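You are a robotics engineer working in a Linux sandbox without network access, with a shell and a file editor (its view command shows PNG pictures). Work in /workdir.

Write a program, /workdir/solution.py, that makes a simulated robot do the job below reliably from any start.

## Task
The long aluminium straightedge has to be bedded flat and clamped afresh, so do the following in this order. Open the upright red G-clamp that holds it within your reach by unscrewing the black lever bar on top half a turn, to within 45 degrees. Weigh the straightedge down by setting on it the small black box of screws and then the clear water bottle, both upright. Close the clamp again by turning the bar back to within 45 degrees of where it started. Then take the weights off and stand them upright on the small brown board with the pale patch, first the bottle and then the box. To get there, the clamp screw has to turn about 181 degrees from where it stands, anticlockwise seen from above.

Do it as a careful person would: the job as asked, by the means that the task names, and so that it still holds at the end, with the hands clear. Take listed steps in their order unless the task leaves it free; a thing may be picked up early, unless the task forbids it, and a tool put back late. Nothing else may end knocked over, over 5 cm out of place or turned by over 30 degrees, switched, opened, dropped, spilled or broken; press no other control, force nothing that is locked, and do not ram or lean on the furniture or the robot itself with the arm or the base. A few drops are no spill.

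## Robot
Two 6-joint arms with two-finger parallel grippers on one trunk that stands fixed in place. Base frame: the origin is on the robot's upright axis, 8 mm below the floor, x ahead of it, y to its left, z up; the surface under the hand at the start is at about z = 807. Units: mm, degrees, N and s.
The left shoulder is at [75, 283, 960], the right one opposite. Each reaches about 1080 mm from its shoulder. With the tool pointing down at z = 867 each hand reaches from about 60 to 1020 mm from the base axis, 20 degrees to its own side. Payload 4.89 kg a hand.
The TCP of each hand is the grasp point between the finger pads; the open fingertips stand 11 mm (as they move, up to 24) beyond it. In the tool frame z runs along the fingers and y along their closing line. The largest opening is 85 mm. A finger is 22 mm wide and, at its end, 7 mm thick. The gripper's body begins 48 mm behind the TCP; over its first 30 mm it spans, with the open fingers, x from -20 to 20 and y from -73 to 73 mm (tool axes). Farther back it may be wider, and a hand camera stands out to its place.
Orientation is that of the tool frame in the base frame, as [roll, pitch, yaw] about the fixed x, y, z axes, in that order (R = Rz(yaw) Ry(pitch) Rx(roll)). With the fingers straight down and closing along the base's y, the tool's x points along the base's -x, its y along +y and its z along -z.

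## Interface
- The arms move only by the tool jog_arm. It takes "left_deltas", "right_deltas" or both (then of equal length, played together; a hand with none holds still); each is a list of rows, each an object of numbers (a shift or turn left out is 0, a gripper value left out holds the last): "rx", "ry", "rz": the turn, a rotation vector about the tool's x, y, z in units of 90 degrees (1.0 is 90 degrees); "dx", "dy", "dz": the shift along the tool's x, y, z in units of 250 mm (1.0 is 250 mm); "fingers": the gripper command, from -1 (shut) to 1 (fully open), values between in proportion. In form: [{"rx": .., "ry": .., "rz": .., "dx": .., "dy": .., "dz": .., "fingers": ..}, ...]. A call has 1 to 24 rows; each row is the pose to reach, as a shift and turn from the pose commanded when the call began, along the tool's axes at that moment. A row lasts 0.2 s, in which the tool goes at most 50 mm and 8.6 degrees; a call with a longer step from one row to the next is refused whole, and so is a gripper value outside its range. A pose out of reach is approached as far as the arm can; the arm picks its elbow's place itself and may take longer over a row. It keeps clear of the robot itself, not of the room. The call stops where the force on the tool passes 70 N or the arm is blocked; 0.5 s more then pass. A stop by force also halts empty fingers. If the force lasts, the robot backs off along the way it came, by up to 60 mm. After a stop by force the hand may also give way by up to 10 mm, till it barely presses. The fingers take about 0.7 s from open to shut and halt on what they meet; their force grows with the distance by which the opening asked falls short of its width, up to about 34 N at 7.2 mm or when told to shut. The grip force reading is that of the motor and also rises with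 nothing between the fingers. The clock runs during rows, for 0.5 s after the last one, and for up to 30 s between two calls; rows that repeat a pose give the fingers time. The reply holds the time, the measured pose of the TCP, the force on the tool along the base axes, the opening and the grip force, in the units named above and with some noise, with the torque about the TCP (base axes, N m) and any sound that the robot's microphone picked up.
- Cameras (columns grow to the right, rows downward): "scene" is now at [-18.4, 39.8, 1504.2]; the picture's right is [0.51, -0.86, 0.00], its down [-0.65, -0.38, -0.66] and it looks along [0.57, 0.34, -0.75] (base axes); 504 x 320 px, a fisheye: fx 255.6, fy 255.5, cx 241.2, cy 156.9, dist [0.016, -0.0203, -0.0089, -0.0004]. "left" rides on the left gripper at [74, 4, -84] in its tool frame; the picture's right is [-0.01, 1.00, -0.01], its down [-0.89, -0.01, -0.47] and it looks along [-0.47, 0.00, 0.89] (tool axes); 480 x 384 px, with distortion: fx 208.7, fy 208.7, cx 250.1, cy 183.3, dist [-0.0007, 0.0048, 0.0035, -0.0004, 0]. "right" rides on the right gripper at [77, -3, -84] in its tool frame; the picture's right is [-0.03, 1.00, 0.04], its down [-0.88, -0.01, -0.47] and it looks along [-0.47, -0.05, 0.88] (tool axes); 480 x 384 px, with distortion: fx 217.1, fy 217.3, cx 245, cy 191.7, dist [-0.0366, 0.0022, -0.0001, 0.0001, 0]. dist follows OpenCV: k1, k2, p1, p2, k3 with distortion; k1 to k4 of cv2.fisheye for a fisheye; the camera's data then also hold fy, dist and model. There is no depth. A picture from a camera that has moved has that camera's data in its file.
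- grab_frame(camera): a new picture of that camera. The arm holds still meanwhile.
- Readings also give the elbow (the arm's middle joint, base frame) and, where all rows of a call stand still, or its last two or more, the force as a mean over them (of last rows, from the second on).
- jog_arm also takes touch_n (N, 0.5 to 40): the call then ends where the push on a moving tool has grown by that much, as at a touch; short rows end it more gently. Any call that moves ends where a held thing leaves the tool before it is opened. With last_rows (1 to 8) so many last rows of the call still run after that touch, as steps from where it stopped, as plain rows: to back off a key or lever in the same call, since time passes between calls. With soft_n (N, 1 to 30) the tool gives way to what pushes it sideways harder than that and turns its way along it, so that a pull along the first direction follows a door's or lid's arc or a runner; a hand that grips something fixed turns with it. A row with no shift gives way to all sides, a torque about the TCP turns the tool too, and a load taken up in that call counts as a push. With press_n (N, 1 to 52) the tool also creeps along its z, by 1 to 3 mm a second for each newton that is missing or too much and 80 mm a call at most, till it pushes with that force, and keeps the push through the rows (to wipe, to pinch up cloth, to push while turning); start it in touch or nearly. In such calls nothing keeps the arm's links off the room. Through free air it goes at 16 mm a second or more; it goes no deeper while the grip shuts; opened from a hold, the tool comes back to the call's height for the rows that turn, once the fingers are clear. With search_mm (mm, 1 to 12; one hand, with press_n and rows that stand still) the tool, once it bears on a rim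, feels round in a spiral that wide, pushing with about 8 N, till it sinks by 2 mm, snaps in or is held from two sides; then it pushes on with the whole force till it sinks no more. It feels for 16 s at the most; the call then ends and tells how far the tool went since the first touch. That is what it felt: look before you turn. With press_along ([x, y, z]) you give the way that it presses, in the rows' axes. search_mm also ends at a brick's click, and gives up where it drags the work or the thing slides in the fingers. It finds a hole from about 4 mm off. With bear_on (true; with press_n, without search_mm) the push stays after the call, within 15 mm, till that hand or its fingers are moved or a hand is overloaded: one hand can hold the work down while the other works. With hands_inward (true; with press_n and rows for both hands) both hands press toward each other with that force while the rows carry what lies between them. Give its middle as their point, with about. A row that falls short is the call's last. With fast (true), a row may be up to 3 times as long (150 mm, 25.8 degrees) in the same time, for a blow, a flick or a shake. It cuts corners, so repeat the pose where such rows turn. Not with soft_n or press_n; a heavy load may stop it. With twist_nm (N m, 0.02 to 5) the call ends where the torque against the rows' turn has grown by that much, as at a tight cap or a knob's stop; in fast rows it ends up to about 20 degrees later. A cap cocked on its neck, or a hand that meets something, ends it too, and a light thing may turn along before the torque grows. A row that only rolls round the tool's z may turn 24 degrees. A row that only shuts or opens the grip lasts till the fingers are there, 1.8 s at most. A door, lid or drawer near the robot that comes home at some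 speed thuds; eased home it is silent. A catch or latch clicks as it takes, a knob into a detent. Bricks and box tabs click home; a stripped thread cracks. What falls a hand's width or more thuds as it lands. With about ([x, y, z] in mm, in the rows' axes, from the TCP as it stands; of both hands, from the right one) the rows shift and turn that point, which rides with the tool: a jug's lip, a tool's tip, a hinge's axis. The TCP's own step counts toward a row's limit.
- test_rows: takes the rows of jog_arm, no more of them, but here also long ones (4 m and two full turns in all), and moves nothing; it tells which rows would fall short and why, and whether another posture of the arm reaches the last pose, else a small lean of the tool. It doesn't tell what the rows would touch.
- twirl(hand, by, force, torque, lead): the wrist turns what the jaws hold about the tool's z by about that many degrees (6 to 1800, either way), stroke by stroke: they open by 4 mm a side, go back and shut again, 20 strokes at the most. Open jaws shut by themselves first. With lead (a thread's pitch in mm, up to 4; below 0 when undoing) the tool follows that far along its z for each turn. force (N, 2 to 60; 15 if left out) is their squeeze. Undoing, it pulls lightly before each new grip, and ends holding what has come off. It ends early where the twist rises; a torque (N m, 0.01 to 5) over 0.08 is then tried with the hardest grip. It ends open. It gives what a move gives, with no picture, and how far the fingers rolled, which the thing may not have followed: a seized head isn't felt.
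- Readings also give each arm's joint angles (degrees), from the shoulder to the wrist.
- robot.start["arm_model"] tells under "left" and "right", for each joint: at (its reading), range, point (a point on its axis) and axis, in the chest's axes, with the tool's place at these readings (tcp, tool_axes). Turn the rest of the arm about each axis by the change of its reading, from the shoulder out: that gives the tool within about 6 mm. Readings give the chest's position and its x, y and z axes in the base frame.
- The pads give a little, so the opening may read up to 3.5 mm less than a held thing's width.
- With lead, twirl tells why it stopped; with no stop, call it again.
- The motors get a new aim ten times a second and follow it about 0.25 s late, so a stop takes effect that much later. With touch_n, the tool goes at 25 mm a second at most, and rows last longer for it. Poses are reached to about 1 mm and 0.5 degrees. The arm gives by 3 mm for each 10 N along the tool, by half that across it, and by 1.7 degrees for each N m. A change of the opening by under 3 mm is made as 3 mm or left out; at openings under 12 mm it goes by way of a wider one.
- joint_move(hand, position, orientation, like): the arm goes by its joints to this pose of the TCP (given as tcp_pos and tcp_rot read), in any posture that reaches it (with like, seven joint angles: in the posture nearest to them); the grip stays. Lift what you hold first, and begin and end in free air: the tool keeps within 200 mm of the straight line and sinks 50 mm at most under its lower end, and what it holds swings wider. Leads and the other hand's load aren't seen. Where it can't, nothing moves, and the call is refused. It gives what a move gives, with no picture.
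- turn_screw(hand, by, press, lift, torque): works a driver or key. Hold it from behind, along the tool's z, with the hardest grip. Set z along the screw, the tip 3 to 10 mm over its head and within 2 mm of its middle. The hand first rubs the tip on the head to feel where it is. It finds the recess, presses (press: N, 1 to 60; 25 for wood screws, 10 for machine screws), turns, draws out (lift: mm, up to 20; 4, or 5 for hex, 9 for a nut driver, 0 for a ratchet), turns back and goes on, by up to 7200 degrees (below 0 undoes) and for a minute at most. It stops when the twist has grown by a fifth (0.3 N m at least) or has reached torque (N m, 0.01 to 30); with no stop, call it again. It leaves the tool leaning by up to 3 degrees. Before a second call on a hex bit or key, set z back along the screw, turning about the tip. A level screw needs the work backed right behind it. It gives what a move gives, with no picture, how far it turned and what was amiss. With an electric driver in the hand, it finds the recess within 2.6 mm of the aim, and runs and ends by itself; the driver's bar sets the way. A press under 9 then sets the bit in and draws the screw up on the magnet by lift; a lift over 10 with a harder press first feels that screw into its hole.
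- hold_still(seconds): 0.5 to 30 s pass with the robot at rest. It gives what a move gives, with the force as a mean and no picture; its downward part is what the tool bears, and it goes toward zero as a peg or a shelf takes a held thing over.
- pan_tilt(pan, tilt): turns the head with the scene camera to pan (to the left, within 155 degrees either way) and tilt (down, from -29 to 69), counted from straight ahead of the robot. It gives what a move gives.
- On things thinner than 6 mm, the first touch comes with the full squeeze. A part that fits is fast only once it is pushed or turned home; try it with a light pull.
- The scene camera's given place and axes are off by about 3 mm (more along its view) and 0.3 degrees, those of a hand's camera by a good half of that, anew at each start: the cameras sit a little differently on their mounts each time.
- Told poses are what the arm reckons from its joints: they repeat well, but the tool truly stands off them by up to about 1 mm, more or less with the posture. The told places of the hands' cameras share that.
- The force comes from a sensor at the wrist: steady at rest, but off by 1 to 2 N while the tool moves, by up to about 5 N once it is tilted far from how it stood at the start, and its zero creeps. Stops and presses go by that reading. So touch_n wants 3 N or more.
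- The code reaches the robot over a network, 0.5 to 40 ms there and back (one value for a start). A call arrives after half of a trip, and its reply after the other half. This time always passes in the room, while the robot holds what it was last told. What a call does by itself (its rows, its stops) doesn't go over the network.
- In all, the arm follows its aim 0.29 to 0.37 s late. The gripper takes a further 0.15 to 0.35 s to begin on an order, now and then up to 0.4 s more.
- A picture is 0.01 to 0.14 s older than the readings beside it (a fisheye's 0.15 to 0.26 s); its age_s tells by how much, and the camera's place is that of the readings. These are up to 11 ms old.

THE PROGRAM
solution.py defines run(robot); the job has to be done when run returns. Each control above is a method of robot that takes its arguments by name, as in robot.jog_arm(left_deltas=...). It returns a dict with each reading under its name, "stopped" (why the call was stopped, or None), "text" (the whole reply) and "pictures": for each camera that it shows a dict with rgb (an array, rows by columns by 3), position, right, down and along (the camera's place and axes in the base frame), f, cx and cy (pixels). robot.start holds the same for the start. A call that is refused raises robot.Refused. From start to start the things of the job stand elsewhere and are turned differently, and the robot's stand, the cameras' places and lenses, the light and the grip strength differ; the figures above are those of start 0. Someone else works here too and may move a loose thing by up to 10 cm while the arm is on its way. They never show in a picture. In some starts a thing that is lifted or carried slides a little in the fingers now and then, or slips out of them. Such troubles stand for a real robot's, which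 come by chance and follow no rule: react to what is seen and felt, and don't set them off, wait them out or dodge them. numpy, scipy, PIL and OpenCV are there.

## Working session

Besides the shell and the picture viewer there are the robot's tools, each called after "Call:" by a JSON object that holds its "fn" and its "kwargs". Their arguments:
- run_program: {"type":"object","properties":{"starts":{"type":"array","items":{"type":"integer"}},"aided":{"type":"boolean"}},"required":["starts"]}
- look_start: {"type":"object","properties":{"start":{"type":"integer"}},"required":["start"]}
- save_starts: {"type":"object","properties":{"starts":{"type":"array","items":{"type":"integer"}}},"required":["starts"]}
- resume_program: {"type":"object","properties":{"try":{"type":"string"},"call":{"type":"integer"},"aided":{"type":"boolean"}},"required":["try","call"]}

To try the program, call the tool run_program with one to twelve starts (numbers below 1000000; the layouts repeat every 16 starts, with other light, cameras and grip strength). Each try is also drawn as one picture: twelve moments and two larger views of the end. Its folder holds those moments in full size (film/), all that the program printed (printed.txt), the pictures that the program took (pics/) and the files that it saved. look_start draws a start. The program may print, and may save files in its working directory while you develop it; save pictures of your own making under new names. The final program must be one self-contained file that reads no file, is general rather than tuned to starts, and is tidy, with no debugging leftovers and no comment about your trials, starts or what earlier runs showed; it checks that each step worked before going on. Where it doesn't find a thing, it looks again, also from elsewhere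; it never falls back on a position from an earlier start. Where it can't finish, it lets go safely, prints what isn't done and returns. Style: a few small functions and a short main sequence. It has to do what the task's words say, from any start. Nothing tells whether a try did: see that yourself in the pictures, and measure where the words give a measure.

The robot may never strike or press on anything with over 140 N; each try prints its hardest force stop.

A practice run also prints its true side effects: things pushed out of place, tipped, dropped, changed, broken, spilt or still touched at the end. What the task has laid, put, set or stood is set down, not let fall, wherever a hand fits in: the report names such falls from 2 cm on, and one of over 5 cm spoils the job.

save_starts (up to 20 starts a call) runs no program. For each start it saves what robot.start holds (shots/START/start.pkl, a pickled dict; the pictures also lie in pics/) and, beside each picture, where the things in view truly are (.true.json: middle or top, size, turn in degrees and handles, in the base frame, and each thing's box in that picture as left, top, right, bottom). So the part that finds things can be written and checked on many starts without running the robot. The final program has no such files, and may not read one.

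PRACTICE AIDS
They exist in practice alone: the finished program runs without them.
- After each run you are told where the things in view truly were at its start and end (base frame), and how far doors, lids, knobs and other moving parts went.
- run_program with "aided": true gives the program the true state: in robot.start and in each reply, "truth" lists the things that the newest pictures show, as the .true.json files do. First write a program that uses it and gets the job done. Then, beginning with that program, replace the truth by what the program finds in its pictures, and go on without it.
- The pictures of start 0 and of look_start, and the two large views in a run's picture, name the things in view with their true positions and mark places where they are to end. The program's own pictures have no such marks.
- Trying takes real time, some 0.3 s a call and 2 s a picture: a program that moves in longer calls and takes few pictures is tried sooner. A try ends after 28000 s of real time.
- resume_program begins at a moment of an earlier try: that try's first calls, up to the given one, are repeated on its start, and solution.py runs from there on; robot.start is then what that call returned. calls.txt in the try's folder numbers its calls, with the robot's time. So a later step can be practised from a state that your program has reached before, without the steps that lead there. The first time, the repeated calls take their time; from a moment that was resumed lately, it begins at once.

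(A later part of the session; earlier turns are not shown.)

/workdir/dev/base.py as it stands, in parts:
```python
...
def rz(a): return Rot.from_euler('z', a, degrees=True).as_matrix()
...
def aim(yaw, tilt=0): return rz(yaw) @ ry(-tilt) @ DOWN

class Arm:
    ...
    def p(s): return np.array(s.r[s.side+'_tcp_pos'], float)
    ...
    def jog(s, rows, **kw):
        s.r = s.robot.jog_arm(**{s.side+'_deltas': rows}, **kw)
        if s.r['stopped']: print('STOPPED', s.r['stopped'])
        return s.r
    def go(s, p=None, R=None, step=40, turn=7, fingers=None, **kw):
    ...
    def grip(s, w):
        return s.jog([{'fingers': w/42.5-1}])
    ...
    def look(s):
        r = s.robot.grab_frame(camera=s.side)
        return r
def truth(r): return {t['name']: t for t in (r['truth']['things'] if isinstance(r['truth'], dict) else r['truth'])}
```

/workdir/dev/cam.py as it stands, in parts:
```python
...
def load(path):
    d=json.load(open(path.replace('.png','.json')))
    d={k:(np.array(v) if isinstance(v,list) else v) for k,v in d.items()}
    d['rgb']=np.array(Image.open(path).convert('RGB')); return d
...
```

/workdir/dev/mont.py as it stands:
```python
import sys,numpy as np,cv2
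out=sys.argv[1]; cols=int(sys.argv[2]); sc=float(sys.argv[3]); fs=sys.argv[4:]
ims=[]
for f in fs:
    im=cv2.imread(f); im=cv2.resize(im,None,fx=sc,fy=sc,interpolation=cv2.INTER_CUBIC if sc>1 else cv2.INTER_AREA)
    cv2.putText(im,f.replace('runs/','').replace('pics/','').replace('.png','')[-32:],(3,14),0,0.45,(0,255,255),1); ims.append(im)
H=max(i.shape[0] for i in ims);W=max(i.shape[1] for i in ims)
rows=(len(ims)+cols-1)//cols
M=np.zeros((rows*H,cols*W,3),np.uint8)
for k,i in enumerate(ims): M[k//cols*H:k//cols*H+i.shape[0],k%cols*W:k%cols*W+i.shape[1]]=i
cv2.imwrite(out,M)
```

```bash
cd /workdir && cat > dev/tr.py <<'E'
import pickle,json,numpy as np
def true_start(i):
    T={}
    for cam in ['scene','left','right']:
        for t in json.load(open(f'shots/{i}/pics/000_{cam}.true.json'))['things']:
            if t['name'].startswith('clamp') and t['centre'][0]>900: continue
            T[t['name']]=t
    return T
if __name__=='__main__':
  for i in [0,16,1,17,33,49,2,18,12,28,44,60,8,24,10,26,15,31]:
    T=true_start(i); s=pickle.load(open(f'shots/{i}/start.pkl','rb'))
    print(i,s['left_tcp_pos'],[(T[n]['centre'],T[n].get('size',''),T[n].get('yaw',T[n].get('now'))) for n in ['clamp screw','box of wood screws','water bottle','laminated test board'] if n in T])
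E
python3 dev/tr.py | sed 's/\.0//g'
cat > dev/t2.py <<'E'
import pickle,numpy as np
from scipy.spatial.transform import Rotation as Rot
np.set_printoptions(precision=2,suppress=True,linewidth=200)
for i in range(0,32,2):
    s=pickle.load(open(f'shots/{i}/start.pkl','rb'))
    for side in ['left','right']:
        R=Rot.from_euler('xyz',s[side+'_tcp_rot'],degrees=True).as_matrix(); p=s['pictures'][side]
        print(i,side,R.T@(p['position']-s[side+'_tcp_pos']),R.T@p['along'],p['f'],p['cx'],p['cy'],p['dist'][0],end=' | ')
    print(s['pictures']['scene']['position'],s['pictures']['scene']['f'])
E
python3 dev/t2.py
```

```text
0 [453.6, 329.2, 1267] [([498, 59, 973], '', 3655.5), ([745, -203, 833], [112, 72, 52], -93), ([973, -160, 914], [64, 64, 213], -41), ([573, 391, 816], [300, 200, 18], 179)]
16 [550.1, 295, 1188.9] [([498, 59, 973], '', 3655.5), ([745, -203, 833], [112, 72, 52], -93), ([973, -160, 914], [64, 64, 213], -41), ([573, 391, 816], [300, 200, 18], 179)]
1 [494.4, 394.4, 1208] [([544, 100, 961], '', 3655.5), ([785, -134, 822], [112, 72, 52], -93), ([1046, -43, 902], [64, 64, 213], 50), ([606, 382, 805], [300, 200, 18], 86)]
17 [438.3, 349.4, 1253.9] [([544, 100, 961], '', 3655.5), ([785, -134, 822], [112, 72, 52], -93), ([1046, -42, 902], [64, 64, 213], 50), ([606, 382, 805], [300, 200, 18], 86)]
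33 [440.5, 346.5, 1239] [([544, 100, 961], '', 3655.5), ([785, -134, 822], [112, 72, 52], -93), ([1046, -43, 902], [64, 64, 213], 50), ([606, 382, 805], [300, 200, 18], 86)]
49 [515.7, 387.8, 1208] [([544, 100, 961], '', 3655.5), ([785, -134, 822], [112, 72, 52], -93), ([1046, -43, 902], [64, 64, 213], 50), ([606, 382, 805], [300, 200, 18], 86)]
2 [422.7, 215.4, 1266.3] [([549, -1, 968], '', 3655.5), ([801, -275, 828], [112, 72, 52], 95), ([948, -295, 909], [64, 64, 213], -93), ([674, 392, 811], [300, 200, 18], 53)]
18 [519.3, 210.8, 1213.8] [([549, -1, 968], '', 3655.5), ([801, -275, 828], [112, 72, 52], 95), ([948, -295, 909], [64, 64, 213], -93), ([674, 392, 811], [300, 200, 18], 53)]
12 [445.3, 163.6, 1206.5] [([568, 23, 957], '', 3655.5), ([819, -139, 818], [112, 72, 52], 59), ([1037, -158, 898], [64, 64, 213], 7), ([956, 236, 801], [300, 200, 18], 161)]
28 [433.3, 192.2, 1230.6] [([568, 23, 957], '', 3655.5), ([819, -139, 818], [112, 72, 52], 59), ([1037, -158, 898], [64, 64, 213], 7), ([956, 236, 801], [300, 200, 18], 161)]
44 [426.6, 206.9, 1259.2] [([568, 23, 957], '', 3655.5), ([819, -139, 818], [112, 72, 52], 59), ([1037, -158, 898], [64, 64, 213], 7), ([956, 236, 801], [300, 200, 18], 161)]
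60 [501.6, 249.6, 1223.5] [([568, 23, 957], '', 3655.5), ([819, -139, 818], [112, 72, 52], 59), ([1037, -158, 898], [64, 64, 213], 7), ([956, 236, 801], [300, 200, 18], 161)]
8 [532.1, 346.1, 1187.8] [([556, 79, 956], '', 3655.5), ([755, -21, 816], [112, 72, 52], 10), ([916, -135, 897], [64, 64, 213], -9), ([659, 362, 799], [300, 200, 18], 168)]
24 [423.6, 213.4, 1257.1] [([556, 79, 956], '', 3655.5), ([755, -21, 816], [112, 72, 52], 10), ([916, -135, 897], [64, 64, 213], -9), ([659, 362, 799], [300, 200, 18], 168)]
10 [473.4, 299.2, 1249.9] [([553, 68, 968], '', 3655.5), ([660, -73, 829], [112, 72, 52], -24), ([898, -145, 909], [64, 64, 213], 76), ([705, 287, 812], [300, 200, 18], 90)]
26 [521.8, 290.7, 1232.9] [([553, 68, 968], '', 3655.5), ([660, -73, 829], [112, 72, 52], -24), ([898, -145, 909], [64, 64, 213], 76), ([705, 287, 812], [300, 200, 18], 90)]
15 [468.5, 307.4, 1224.3] [([551, 55, 957], '', 3655.5), ([694, -49, 817], [112, 72, 52], -33), ([954, -154, 898], [64, 64, 213], -19), ([716, 300, 800], [300, 200, 18], -6)]
31 [510.6, 231.1, 1196.9] [([551, 55, 957], '', 3655.5), ([694, -49, 817], [112, 72, 52], -33), ([954, -154, 898], [64, 64, 213], -19), ([716, 300, 800], [300, 200, 18], -6)]
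0 left [ 74.5   2.  -83.9] [-0.47  0.    0.88] 208.7 250.1 183.3 -0.0007 | 0 right [ 75.81  -3.67 -83.3 ] [-0.47 -0.05  0.88] 217.1 245.0 191.7 -0.0366 | [ -18.4   39.8 1504.2] 255.6
2 left [ 78.91   3.16 -84.7 ] [-0.44 -0.04  0.9 ] 196.2 239.5 198.7 0.007 | 2 right [ 80.3   2.8 -82.6] [-0.36  0.07  0.93] 244.2 230.5 199.4 0.0134 | [  -7.6   28.5 1513. ] 272.2
4 left [ 76.6  -1.9 -86.5] [-0.43  0.04  0.9 ] 197.6 248.9 188.8 -0.0152 | 4 right [ 74.   -3.3 -82.5] [-0.42  0.01  0.91] 207.1 243.2 194.3 -0.0223 | [ -21.7    1.4 1487.3] 271.1
6 left [ 83.55   2.35 -85.24] [-0.4  -0.02  0.92] 228.0 236.9 198.3 -0.0276 | 6 right [ 80.8   -2.15 -86.3 ] [-0.49 -0.04  0.87] 196.8 229.7 185.8 0.0228 | [ -15.1   23.1 1498.8] 259.8
8 left [ 82.75   1.9  -85.54] [-0.38  0.03  0.92] 224.1 253.2 186.4 -0.0047 | 8 right [ 76.6   -0.13 -83.9 ] [-0.37  0.06  0.93] 194.5 245.7 191.5 0.0165 | [ -15.6   18.8 1496.6] 274.2
10 left [ 82.5  -3.4 -84.2] [-0.4   0.02  0.92] 224.0 242.0 201.1 -0.0369 | 10 right [ 74.25   3.8  -84.73] [-0.46 -0.02  0.89] 197.2 248.2 195.9 -0.0018 | [  -3.9    0.3 1510.5] 278.7
12 left [ 78.3  -7.  -85.5] [-0.48 -0.06  0.88] 220.1 242.1 183.5 -0.0358 | 12 right [ 81.25  -2.5  -83.96] [-0.49 -0.06  0.87] 197.7 241.8 193.9 0.0222 | [ -34.4   21.5 1480.2] 267.4
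14 left [ 78.26  -5.66 -84.96] [-0.4   0.04  0.92] 218.9 235.3 189.1 0.0073 | 14 right [ 75.85  -2.5  -84.63] [-0.42 -0.01  0.91] 214.6 228.9 189.2 -0.0476 | [  -3.3   -1.4 1511.8] 254.2
16 left [ 75.7  -4.1 -84.8] [-0.39 -0.06  0.92] 196.1 249.9 195.9 -0.0327 | 16 right [ 77.05  -0.63 -86.43] [-0.4  -0.05  0.92] 245.3 249.6 187.8 -0.0102 | [  -7.1   30.6 1515.5] 250.4
18 left [ 83.3  -6.8 -84.9] [-0.43  0.    0.9 ] 215.0 225.6 186.5 -0.032 | 18 right [ 75.84  -0.3  -81.47] [-0.45  0.06  0.89] 217.1 243.1 202.0 0.0063 | [ -30.5   12.7 1480.9] 236.4
20 left [ 77.6  -6.4 -80.1] [-0.42  0.02  0.91] 237.9 243.3 199.0 0.016 | 20 right [ 73.4   2.6 -84. ] [-0.38  0.05  0.92] 205.7 247.1 189.5 -0.0375 | [  -9.9   24.  1506.4] 250.7
22 left [ 78.4   1.4 -83.6] [-0.39 -0.03  0.92] 221.3 252.6 193.7 -0.002 | 22 right [ 79.8   -6.31 -83.22] [-0.51 -0.04  0.86] 210.3 235.6 192.9 0.0237 | [  -0.7   15.9 1520.3] 268.0
24 left [ 80.89  -4.24 -86.8 ] [-0.38 -0.05  0.92] 202.1 231.0 189.3 -0.0204 | 24 right [ 72.8  -2.5 -80.7] [-0.47  0.03  0.88] 206.7 236.4 202.4 -0.0501 | [  -1.8    0.  1514.4] 264.3
26 left [ 78.3   -0.96 -80.1 ] [-0.42  0.04  0.91] 233.9 233.5 198.0 -0.0411 | 26 right [ 81.3   1.4 -86. ] [-0.35 -0.03  0.93] 254.9 250.0 191.8 -0.0203 | [ -20.   -13.8 1490.4] 268.8
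28 left [ 75.9   -0.33 -80.  ] [-0.37  0.04  0.93] 229.9 246.4 190.2 -0.0438 | 28 right [ 77.3   -0.54 -84.3 ] [-0.49 -0.01  0.87] 202.4 246.8 192.2 0.0223 | [  -0.5   14.3 1520.2] 248.2
30 left [ 75.05  -4.95 -86.28] [-0.4   0.07  0.91] 202.2 236.4 198.5 -0.0494 | 30 right [ 82.35   3.2  -86.74] [-0.44  0.03  0.9 ] 222.2 239.2 193.1 -0.0517 | [  -1.5   -8.8 1516.1] 260.3
```

```bash
cd /workdir && cat dev/base.py > solution.py; cat >> solution.py <<'E'
def sh(a, tag):
    r=a.r; s=a.side
    print(tag, r[s+'_tcp_pos'], r[s+'_tcp_rot'], 'F', r[s+'_ft_force'], 'T', r[s+'_ft_torque'], 'w', r[s+'_width'], r[s+'_grip_force'], [ (k,v) for k,v in r.items() if not k.startswith(('left','right','chest','head')) and k not in ('text','truth','pictures')])
def arc(A, hub, y0, y1, rad, n):
    for y in np.linspace(y0, y1, n+1)[1:]:
        cur = np.degrees(np.arctan2(-A.R[1,0], -A.R[0,0]))
        k = max(1,int(np.ceil(abs(y-cur)/4))); rows=[]
        for yy in np.linspace(cur, y, k+1)[1:]:
            p = hub + rz(yy) @ [rad,0,0] + [0,0,(yy+118.5)/90]
            d = A.R.T@(p-A.p); w = Rot.from_matrix(A.R.T@aim(yy)).as_rotvec(degrees=True)
            rows.append(dict(zip(('dx','dy','dz','rx','ry','rz'), map(float, np.r_[d/250, w/90]))))
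        A.jog(rows); sh(A,'arc')
def run(robot):
    T = truth(robot.start)
    L, R = Arm(robot, 'left'), Arm(robot, 'right')
    hub = np.array(T['clamp screw']['centre']); hub[2] = T['clamp screw']['handles'][0][2]
    box = np.array(T['box of wood screws']['centre']); bot = np.array(T['water bottle']['centre'])
    R.go([500,-400,1200]); robot.pan_tilt(pan=0, tilt=42)
    y0 = -118.5; h = hub+[0,0,6]
    g = h + rz(y0)@[33,0,0]
    L.go(g+[0,0,80], aim(y0), fingers=40); L.look()
    L.go(g, touch_n=6); sh(L,'down'); L.grip(0); sh(L,'shut'); L.look()
    arc(L, h, y0, y0+20, 33, 4)
    arc(L, h, y0+20, y0+181, 33, 6)
    L.grip(40); sh(L,'open'); L.go(L.p+[0,0,80]); print(truth(L.look())['clamp screw'])
    L.go([450,400,1250], aim(0))
    R.go(box+[0,0,140], aim(87)); sh(R,'hover'); R.go(box+[0,0,8], touch_n=6); sh(R,'down'); R.look(); R.grip(0); sh(R,'shut'); R.look()
    R.go(R.p+[0,0,25]); sh(R,'lift')
    R.go([670,70,R.p[2]], aim(4), step=20, turn=5); sh(R,'over'); R.look()
    R.go(R.p-[0,0,30], step=1.5, touch_n=4); sh(R,'set'); R.grip(85); sh(R,'open'); R.go(R.p+[0,0,100]); R.look()
    A = aim(15,55); g = bot+[0,0,15]
    R.go([700,-200,1100]); R.go(g-A[:,2]*180, A); R.go(g-A[:,2]*60); R.go(g-A[:,2]*4,step=10); sh(R,'at'); R.look(); R.grip(0); sh(R,'shut'); R.look()
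    R.go(R.p+[0,0,25]); sh(R,'lift')
    R.go([850,80,R.p[2]], aim(20,55), step=20, turn=5); sh(R,'over'); print(truth(R.look())['water bottle']); robot.grab_frame(camera='scene')
    R.go(R.p-[0,0,30], step=1.5, touch_n=4); sh(R,'set'); R.grip(85); sh(R,'open'); R.go(R.p-R.R[:,2]*100); R.look()
    R.go([700,-200,1150]); R.go([500,-400,1200],aim(0))
    g = h + rz(y0+181)@[33,0,2]
    L.go(g+[0,0,80], aim(y0+181), fingers=40); L.look()
    L.go(g, touch_n=6); sh(L,'down'); L.grip(0); sh(L,'shut'); L.look()
    arc(L, h, y0+181, y0+20, 33, 4)
    arc(L, h, y0+20, y0-10, 33, 6)
    L.grip(40); sh(L,'open'); L.go(L.p+[0,0,80]); print(truth(L.look())['clamp screw'])
E
```

```text
(no output)
```

Call:
{"fn": "run_program", "kwargs": {"starts": [0], "aided": true}}

```text
start 0: the program ran to its end; ended at 115 s after 68 calls; force stops 0; side effects: none; picture: runs/004_start0/film.png
truly, at the start (base frame, mm): clamp screw middle [498.0, 59.0, 973.0], turned to 3655.5 degrees (shut 0.0, open 16650.0); box of wood screws middle [745.0, -203.0, 833.0], turned -93.0 degrees; aluminium straightedge middle [770.0, 77.0, 810.0], turned -86.0 degrees; water bottle middle [973.0, -160.0, 914.0], turned -41.0 degrees; laminated test board middle [573.0, 391.0, 816.0], turned 179.0 degrees; router switch middle [468.0, -218.0, 877.0], turned to -12.0 degrees (shut -12.0, open 12.0); base clamp knob middle [544.0, -233.0, 891.0], turned to -0.0 degrees (shut 0.0, open 180.0); depth wheel middle [513.0, -273.0, 887.0], turned to -0.0 degrees (shut -160.0, open 91.0); trim router middle [497.0, -244.0, 844.0], turned 59.0 degrees; spindle lock middle [519.0, -205.0, 839.0], slid to 0.0 (shut 0.0, open 12.0); router base middle [552.0, -269.0, 847.0],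 slid to -0.0 (shut -14.0, open 8.0); collet nut middle [575.0, -283.0, 848.0], turned to 240.0 degrees (shut 0.0, open 240.0); near g-clamp middle [467.0, 93.0, 873.0], turned -48.0 degrees; clamp pad middle [498.0, 59.0, 819.0], slid to 40.6 (shut 0.0, open 185.0)
truly, at the end (base frame, mm): clamp screw middle [507.0, 65.0, 973.0], turned to 3647.1 degrees (shut 0.0, open 16650.0); box of wood screws middle [671.0, 69.0, 839.0], turned -175.0 degrees; aluminium straightedge middle [770.0, 77.0, 810.0], turned -86.0 degrees; water bottle middle [854.0, 80.0, 920.0], turned -35.0 degrees; laminated test board middle [573.0, 391.0, 816.0], turned 179.0 degrees; near g-clamp middle [478.0, 99.0, 873.0], turned -50.0 degrees; clamp pad middle [507.0, 65.0, 819.0], slid to 40.5 (shut 0.0, open 185.0); depth wheel middle [513.0, -273.0, 887.0], turned to -0.0 degrees (shut -160.0, open 91.0); base clamp knob middle [544.0, -233.0, 891.0], turned to -0.0 degrees (shut 0.0, open 180.0); router switch middle [468.0, -218.0, 877.0], turned to -12.0 degrees (shut -12.0, open 12.0); collet nut middle [575.0, -283.0, 848.0], turned to 240.0 degrees (shut 0.0, open 240.0); router spindle middle [569.0, -279.0, 848.0], turned to 0.0 degrees (shut 0.0, open 360.0); router base middle [552.0, -269.0, 847.0], slid to -0.0 (shut -14.0, open 8.0); spindle lock middle [519.0, -205.0, 839.0], slid to 0.0 (shut 0.0, open 12.0); trim router middle [497.0, -244.0, 844.0], turned 59.0 degrees; short masking tape strip middle [598.0, -480.0, 808.0], its own corners [[577.0, -508.0, 809.0], [596.0, -456.0, 808.0], [620.0, -443.0, 811.0], [598.0, -514.0, 809.0]], 100% lying open
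truly, parts that move: clamp screw turns from 0 (shut) to 16650 (open) degrees: 3655.5 at the start, 3647.1 to 3820.6 on the way, 3647.1 at the end; router switch turns from -12 (shut) to 12 (open) degrees: -12 at the start, -12 to -12 on the way, -12 at the end; base clamp knob turns from 0 (shut) to 180 (open) degrees: -0 at the start, -0 to -0 on the way, -0 at the end; depth wheel turns from -160 (shut) to 91 (open) degrees: -0 at the start, -0 to -0 on the way, -0 at the end; spindle lock slides from 0 (shut) to 12 (open) mm: 0 at the start, 0 to 0 on the way, 0 at the end; router base slides from -14 (shut) to 8 (open) mm: -0 at the start, -0 to -0 on the way, -0 at the end; collet nut turns from 0 (shut) to 240 (open) degrees: 240 at the start, 240 to 240 on the way, 240 at the end; clamp pad slides from 0 (shut) to 185 (open) mm: 40.6 at the start, 40.5 to 42.5 on the way, 40.5 at the end
.3 [('stopped', "stopped in row 16 (right hand): the force on the tool changed by as much as was asked; the commanded pose now lies on the row's line, as far along as the tool got"), ('clock', 77.2), ('stopped in row 16 (right hand)', "the force on the tool changed by as much as was asked; the commanded pose now lies on the row's line, as far along as the tool got")]
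open [850.4, 80.0, 938.1] [-179.9, 55.0, -160.1] F [-2.1, 2.1, 0.5] T [-0.35, -0.08, -0.34] w 85.2 0.0 [('stopped', None), ('clock', 78.5)]
down [513.7, 87.7, 1060.9] [179.8, 0.1, -117.6] F [-0.3, 1.5, 0.2] T [-0.19, -0.07, 0.03] w 39.9 0.0 [('stopped', None), ('clock', 91.0)]
shut [513.3, 87.9, 1061.1] [179.7, 0.1, -117.7] F [-2.0, 2.2, 1.6] T [-0.14, 0.0, 0.0] w 7.5 34.0 [('stopped', None), ('clock', 92.5)]
arc [528.4, 72.2, 1061.0] [180.0, 0.0, -157.1] F [-2.6, 3.3, 0.8] T [-0.05, 0.08, 0.11] w 7.5 34.0 [('stopped', None), ('clock', 95.3)]
arc [529.4, 49.8, 1060.9] [-179.9, 0.2, 161.9] F [-2.8, 7.6, 2.8] T [-0.06, 0.09, 0.14] w 7.5 33.4 [('stopped', None), ('clock', 98.2)]
arc [518.3, 37.7, 1059.9] [179.1, -0.4, 121.8] F [3.7, 27.4, 2.3] T [-0.01, -0.02, 0.18] w 7.5 33.3 [('stopped', None), ('clock', 101.3)]
arc [498.6, 24.4, 1059.1] [179.5, 0.5, 81.4] F [20.6, 18.6, -0.3] T [0.0, -0.05, 0.06] w 7.5 33.9 [('stopped', None), ('clock', 104.2)]
arc [493.5, 25.3, 1059.1] [179.6, 0.0, 75.8] F [33.0, 13.1, 0.7] T [-0.14, -0.16, -0.3] w 7.5 34.0 [('stopped', None), ('clock', 105.3)]
arc [489.8, 26.3, 1059.1] [180.0, 0.2, 71.1] F [40.5, 6.7, -0.8] T [-0.02, -0.16, -0.5] w 8.1 33.9 [('stopped', None), ('clock', 106.5)]
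arc [485.8, 28.0, 1059.2] [179.9, 0.1, 66.5] F [44.1, 3.4, -0.4] T [-0.1, -0.11, -0.49] w 8.1 34.2 [('stopped', None), ('clock', 107.6)]
arc [482.0, 28.0, 1059.4] [179.7, 0.1, 61.5] F [43.4, -0.3, -0.7] T [-0.05, -0.16, -0.5] w 8.1 33.7 [('stopped', None), ('clock', 108.7)]
arc [479.2, 30.0, 1059.7] [-179.8, -0.1, 56.4] F [43.1, -4.8, 0.8] T [-0.13, -0.12, -0.55] w 8.1 33.7 [('stopped', None), ('clock', 109.8)]
arc [476.6, 31.7, 1059.7] [179.8, 0.3, 51.7] F [40.3, -8.9, 0.5] T [0.02, -0.04, -0.52] w 8.1 33.2 [('stopped', None), ('clock', 110.9)]
open [479.0, 31.1, 1059.8] [179.7, 0.5, 50.8] F [0.6, 0.6, 0.3] T [-0.06, 0.07, 0.02] w 39.9 0.1 [('stopped', None), ('clock', 113.5)]
{'name': 'clamp screw', 'centre': [507.0, 65.0, 973.0], 'handles': [[532.0, 96.0, 1053.0]], 'moves': 'turns', 'axis': [0.0, 0.0, 1.0], 'pivot': [507.0, 65.0, 813.0], 'now': 3647.1, 'shut_open': [0.0, 16650.0]}
```

```bash
cd /workdir && cut -c1-190 runs/004_start0/printed.txt | head -36; python3 dev/mont.py dev/m.png 4 1 $(ls runs/004_start0/pics/*.png | grep -v 000_)
```

```text
down [482.7, 29.8, 1058.9] [-179.8, 0.0, 61.5] F [0.9, 0.2, 0.4] T [-0.04, 0.13, 0.03] w 39.9 0.1 [('stopped', None), ('clock', 11.4)]
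shut [482.2, 30.1, 1058.8] [-179.7, 0.0, 61.9] F [-2.7, 2.3, -0.2] T [-0.12, -0.01, 0.24] w 7.5 33.9 [('stopped', None), ('clock', 12.9)]
arc [484.4, 29.1, 1058.9] [179.9, 0.0, 65.9] F [-4.3, 2.8, 0.2] T [-0.02, -0.01, -0.02] w 7.5 33.8 [('stopped', None), ('clock', 14.1)]
arc [487.3, 28.0, 1058.7] [-179.9, 0.0, 71.5] F [-5.2, 3.6, 0.2] T [-0.15, 0.0, 0.01] w 7.5 34.2 [('stopped', None), ('clock', 15.1)]
arc [490.1, 26.8, 1058.7] [-179.9, -0.1, 76.6] F [-5.2, 5.1, -0.6] T [0.18, -0.02, 0.04] w 7.5 34.0 [('stopped', None), ('clock', 16.2)]
arc [493.2, 26.7, 1058.9] [-180.0, 0.1, 81.5] F [-6.0, 2.9, -2.0] T [0.14, 0.02, 0.08] w 7.5 33.2 [('stopped', None), ('clock', 17.3)]
arc [509.9, 26.9, 1059.1] [179.8, 0.2, 108.5] F [-2.0, 1.8, -3.0] T [-0.19, 0.06, 0.07] w 7.5 33.5 [('stopped', None), ('clock', 19.4)]
arc [520.8, 36.1, 1059.4] [179.9, 0.3, 134.8] F [-1.9, 2.4, -7.3] T [-0.08, -0.05, -0.11] w 7.5 33.7 [('stopped', None), ('clock', 21.5)]
arc [529.1, 48.5, 1059.9] [-179.8, 0.1, 162.1] F [-1.6, 1.5, -7.6] T [-0.04, -0.11, -0.15] w 7.5 33.5 [('stopped', None), ('clock', 23.6)]
arc [531.0, 64.0, 1060.6] [179.7, 0.1, -171.5] F [-2.6, 1.4, -7.5] T [0.03, -0.19, -0.17] w 7.5 33.7 [('stopped', None), ('clock', 25.7)]
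arc [524.7, 78.0, 1061.2] [179.8, -0.2, -144.1] F [-1.6, 1.7, -11.6] T [-0.02, -0.08, -0.21] w 7.5 33.9 [('stopped', None), ('clock', 27.8)]
arc [513.3, 87.9, 1061.6] [179.9, 0.1, -117.7] F [-1.3, 0.3, -12.6] T [0.06, 0.09, -0.21] w 7.5 33.9 [('stopped', None), ('clock', 29.9)]
open [513.0, 88.1, 1061.6] [179.9, 0.1, -117.7] F [0.0, 0.4, 0.1] T [-0.05, 0.01, 0.01] w 39.9 0.1 [('stopped', None), ('clock', 32.2)]
{'name': 'clamp screw', 'centre': [500.0, 72.0, 974.0], 'handles': [[477.0, 39.0, 1054.0]], 'moves': 'turns', 'axis': [-0.05, 0.03, 1.0], 'pivot': [509.0, 67.0, 814.0], 'now': 3820.2, 'shut_
hover [745.9, -203.4, 972.4] [179.8, -0.5, -93.1] F [-0.7, 0.3, -0.3] T [-0.05, -0.1, 0.0] w 85.2 0.0 [('stopped', None), ('clock', 39.3)]
down [744.5, -202.7, 841.1] [179.8, -0.4, -93.2] F [-0.1, -0.3, -0.1] T [0.04, -0.02, 0.0] w 85.2 0.0 [('stopped', None), ('clock', 45.2)]
shut [744.3, -202.7, 841.3] [179.8, -0.4, -93.1] F [-2.3, 0.4, 0.8] T [-0.08, -0.14, 0.01] w 70.8 33.1 [('stopped', None), ('clock', 47.4)]
lift [745.1, -202.9, 865.6] [179.8, -0.4, -93.2] F [0.2, -0.3, -5.4] T [0.03, 0.03, 0.0] w 70.8 32.8 [('stopped', None), ('clock', 48.3)]
over [669.0, 70.0, 867.0] [179.6, 0.2, -175.7] F [0.2, -0.1, -5.5] T [0.01, 0.03, 0.0] w 70.8 33.1 [('stopped', None), ('clock', 52.4)]
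STOPPED stopped in row 17 (right hand): the force on the tool changed by as much as was asked; the commanded pose now lies on the row's line, as far along as the tool got
set [668.7, 69.5, 847.5] [179.9, -0.1, -175.7] F [-0.4, 0.1, -4.9] T [0.0, -0.05, 0.0] w 70.8 32.9 [('stopped', "stopped in row 17 (right hand): the force on the tool changed by as much as w
open [668.6, 69.5, 847.6] [-180.0, 0.4, -175.7] F [-0.2, 0.3, -0.4] T [-0.05, -0.01, -0.02] w 85.2 0.1 [('stopped', None), ('clock', 57.5)]
at [970.0, -160.6, 931.5] [179.9, 54.9, -165.1] F [-2.2, 1.9, -0.3] T [-0.3, -0.18, -0.29] w 85.2 0.1 [('stopped', None), ('clock', 66.9)]
shut [969.8, -160.5, 932.2] [179.9, 55.2, -165.0] F [-3.3, 2.6, 2.2] T [-0.33, -0.3, -0.37] w 56.4 32.9 [('stopped', None), ('clock', 69.1)]
lift [970.6, -160.7, 955.3] [179.7, 54.8, -165.2] F [-2.3, 1.9, -4.7] T [-0.3, -0.19, -0.31] w 56.1 33.2 [('stopped', None), ('clock', 70.0)]
over [850.5, 80.2, 956.0] [-179.9, 54.9, -160.2] F [-1.7, 1.9, -3.7] T [-0.33, -0.04, -0.29] w 56.1 33.4 [('stopped', None), ('clock', 73.5)]
{'name': 'water bottle', 'centre': [855.0, 81.0, 938.0], 'size': [64.0, 64.0, 213.0], 'yaw': -36.0, 'tilt': 1, 'foot_top_z': [831.0, 1045.0]}
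STOPPED stopped in row 16 (right hand): the force on the tool changed by as much as was asked; the commanded pose now lies on the row's line, as far along as the tool got
set [850.4, 80.0, 938.1] [-179.9, 55.0, -160.1] F [-1.5, 2.2, -1.8] T [-0.34, -0.12, -0.32] w 56.1 33.3 [('stopped', "stopped in row 16 (right hand): the force on the tool changed by as much
open [850.4, 80.0, 938.1] [-179.9, 55.0, -160.1] F [-2.1, 2.1, 0.5] T [-0.35, -0.08, -0.34] w 85.2 0.0 [('stopped', None), ('clock', 78.5)]
down [513.7, 87.7, 1060.9] [179.8, 0.1, -117.6] F [-0.3, 1.5, 0.2] T [-0.19, -0.07, 0.03] w 39.9 0.0 [('stopped', None), ('clock', 91.0)]
shut [513.3, 87.9, 1061.1] [179.7, 0.1, -117.7] F [-2.0, 2.2, 1.6] T [-0.14, 0.0, 0.0] w 7.5 34.0 [('stopped', None), ('clock', 92.5)]
arc [528.4, 72.2, 1061.0] [180.0, 0.0, -157.1] F [-2.6, 3.3, 0.8] T [-0.05, 0.08, 0.11] w 7.5 34.0 [('stopped', None), ('clock', 95.3)]
arc [529.4, 49.8, 1060.9] [-179.9, 0.2, 161.9] F [-2.8, 7.6, 2.8] T [-0.06, 0.09, 0.14] w 7.5 33.4 [('stopped', None), ('clock', 98.2)]
arc [518.3, 37.7, 1059.9] [179.1, -0.4, 121.8] F [3.7, 27.4, 2.3] T [-0.01, -0.02, 0.18] w 7.5 33.3 [('stopped', None), ('clock', 101.3)]
arc [498.6, 24.4, 1059.1] [179.5, 0.5, 81.4] F [20.6, 18.6, -0.3] T [0.0, -0.05, 0.06] w 7.5 33.9 [('stopped', None), ('clock', 104.2)]
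```

View /workdir/dev/m.png

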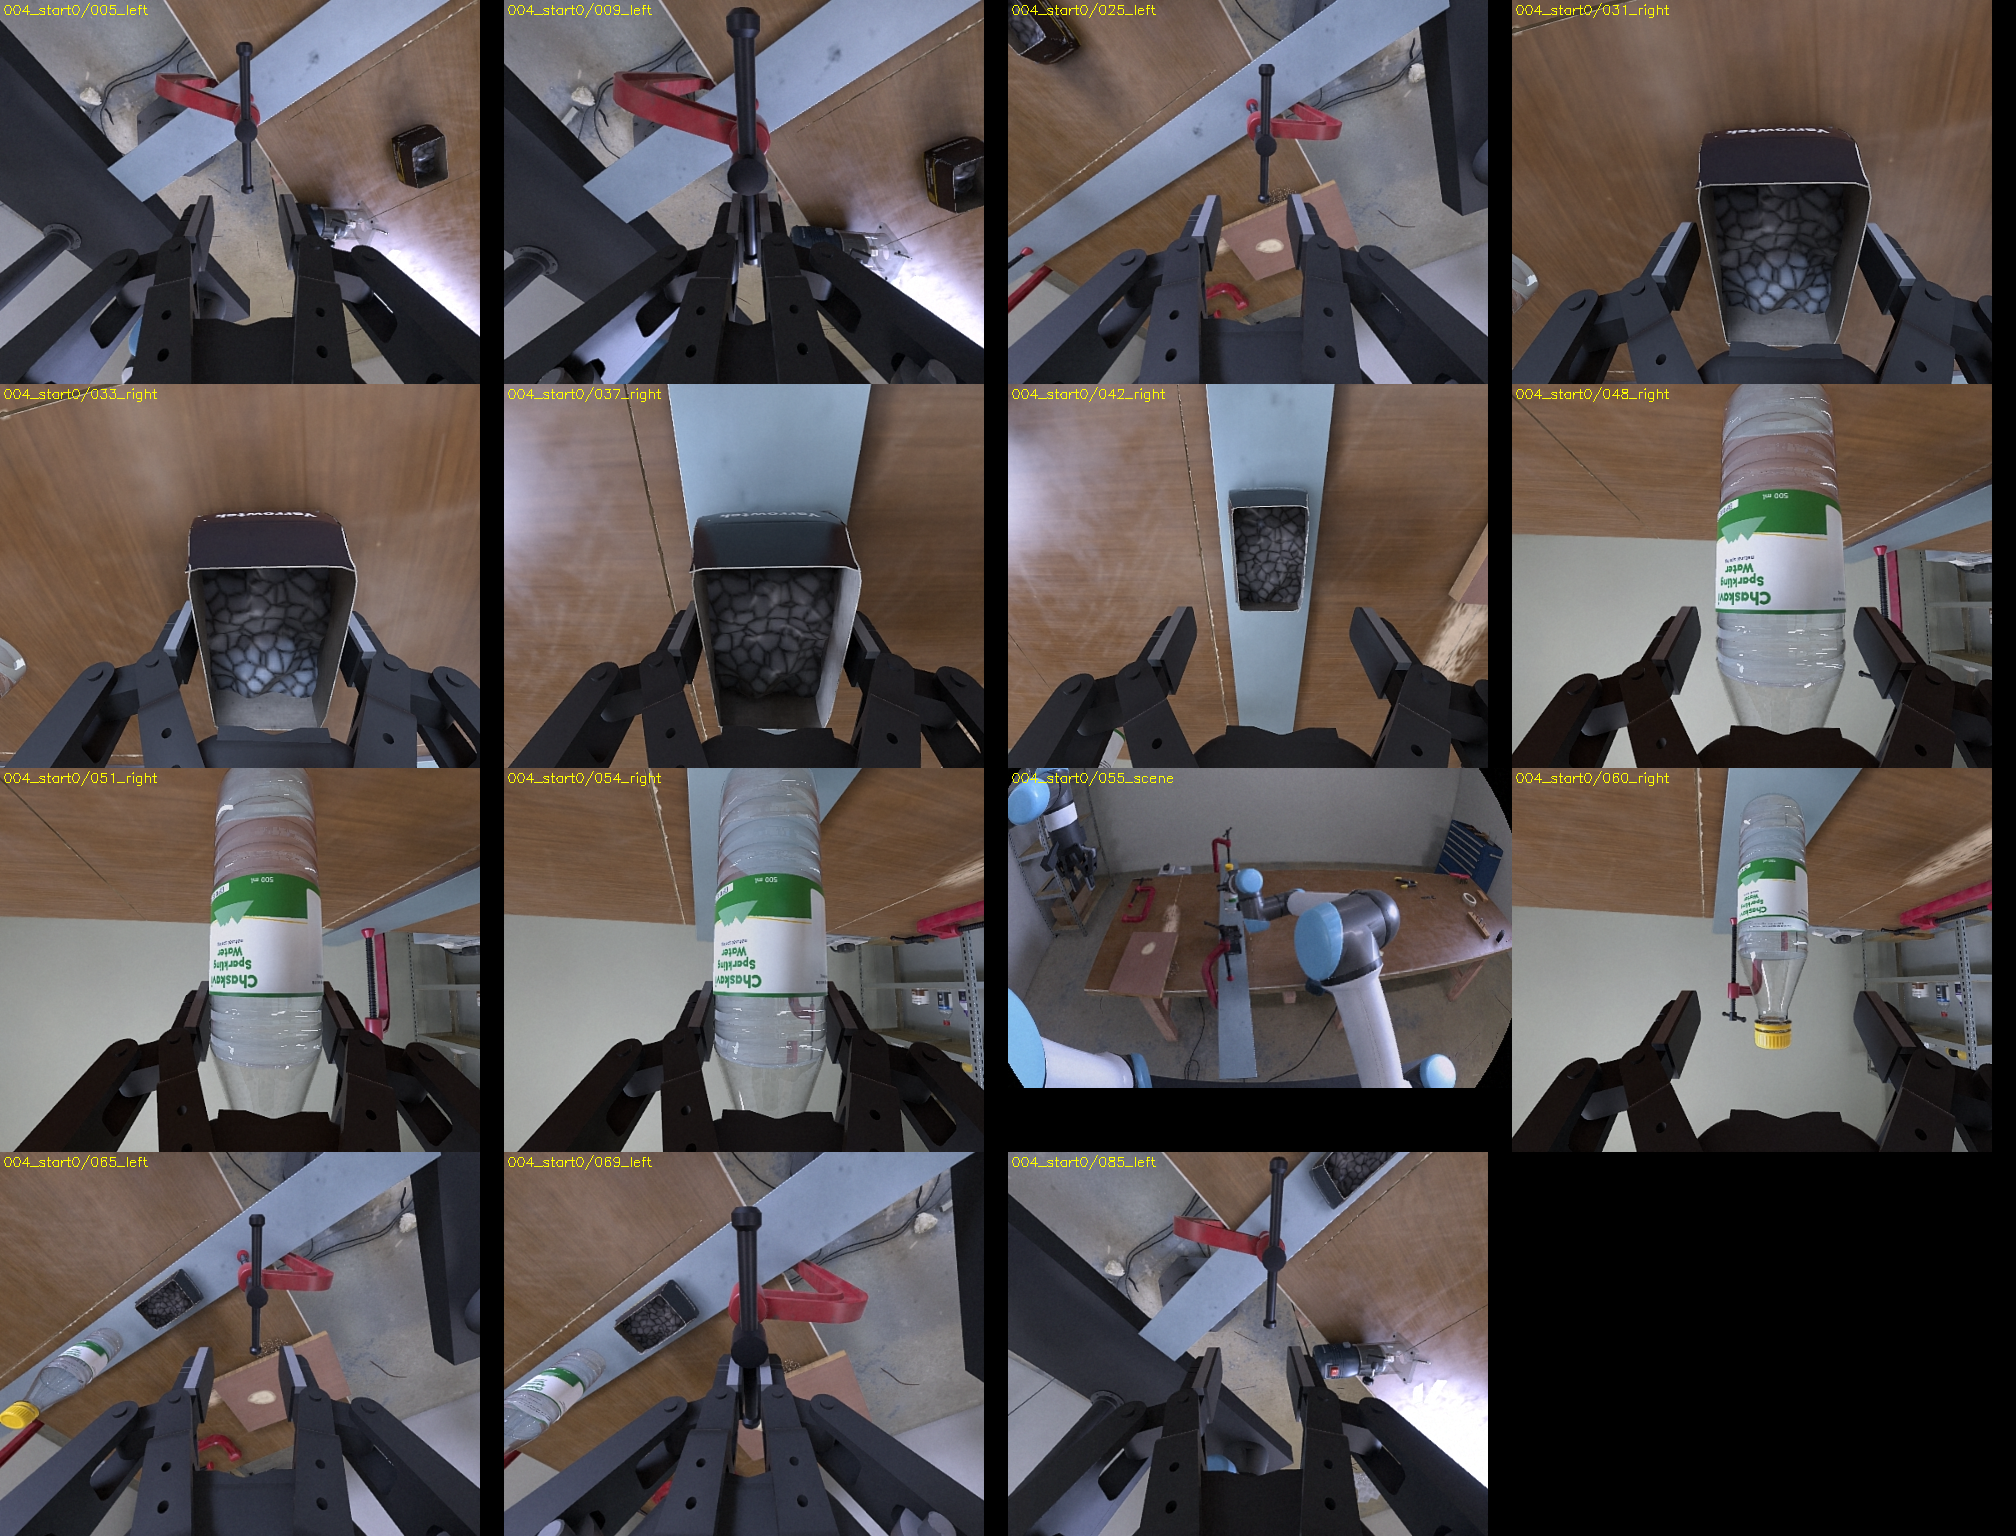

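```bash
cd /workdir && cat dev/base.py > solution.py; cat >> solution.py <<'E'
def sh(a, tag):
    r=a.r; s=a.side; T=truth(r)
    c=T.get('clamp screw',{}); g=T.get('near g-clamp',{})
    print(tag, r[s+'_tcp_pos'], r[s+'_tcp_rot'][2], 'F', r[s+'_ft_force'], 'T', r[s+'_ft_torque'], 'w', r[s+'_width'], r[s+'_grip_force'], round(c.get('now',0)-3655.5,1), c.get('pivot'), c.get('axis'), g.get('yaw'))
def turn(A, y0, y1, n):
    p = A.p
    for y in np.linspace(y0, y1, n+1)[1:]:
        A.go(p, aim(y), turn=4); sh(A,'turn')
        F = np.array(A.r[A.side+'_ft_force']); F[2]=0
        p = p + F*0.2*max(0,1-2/(np.linalg.norm(F)+1e-6))
def run(robot):
    T = truth(robot.start)
    L, R = Arm(robot, 'left'), Arm(robot, 'right')
    hub = np.array(T['clamp screw']['centre']); hub[2] = T['clamp screw']['handles'][0][2]
    d = np.array(T['clamp screw']['handles'][0])-hub
    R.go([500,-400,1200]); robot.pan_tilt(pan=0, tilt=42)
    y0 = np.degrees(np.arctan2(d[1],d[0]))-180; g = hub+[0,0,4]
    L.go(g+[0,0,80], aim(y0), fingers=50); L.look(); robot.grab_frame(camera='scene')
    L.go(g, touch_n=6); sh(L,'down'); L.grip(0); sh(L,'shut'); L.look()
    turn(L, y0, y0+15, 3)
    turn(L, y0+15, y0+190, 9); L.look()
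    L.grip(50); sh(L,'open'); L.go(L.p+[0,0,80]); c=truth(L.look())['clamp screw']; print(c)
    hub = np.array(c['pivot']); hub = hub+(np.array(c['centre'])-hub)*1.5
    d = np.array(c['handles'][0])-hub; y1 = np.degrees(np.arctan2(-d[1],-d[0])); g = hub+[0,0,4]
    L.go(g+[0,0,80], aim(y1)); L.look()
    L.go(g, touch_n=6); sh(L,'down'); L.grip(0); sh(L,'shut'); L.look()
    turn(L, y1, y0+20, 9)
    turn(L, y0+20, y0-10, 6); L.look()
    L.grip(50); sh(L,'open'); L.go(L.p+[0,0,80]); print(truth(L.look())['clamp screw'])
E
```

```text
(no output)
```

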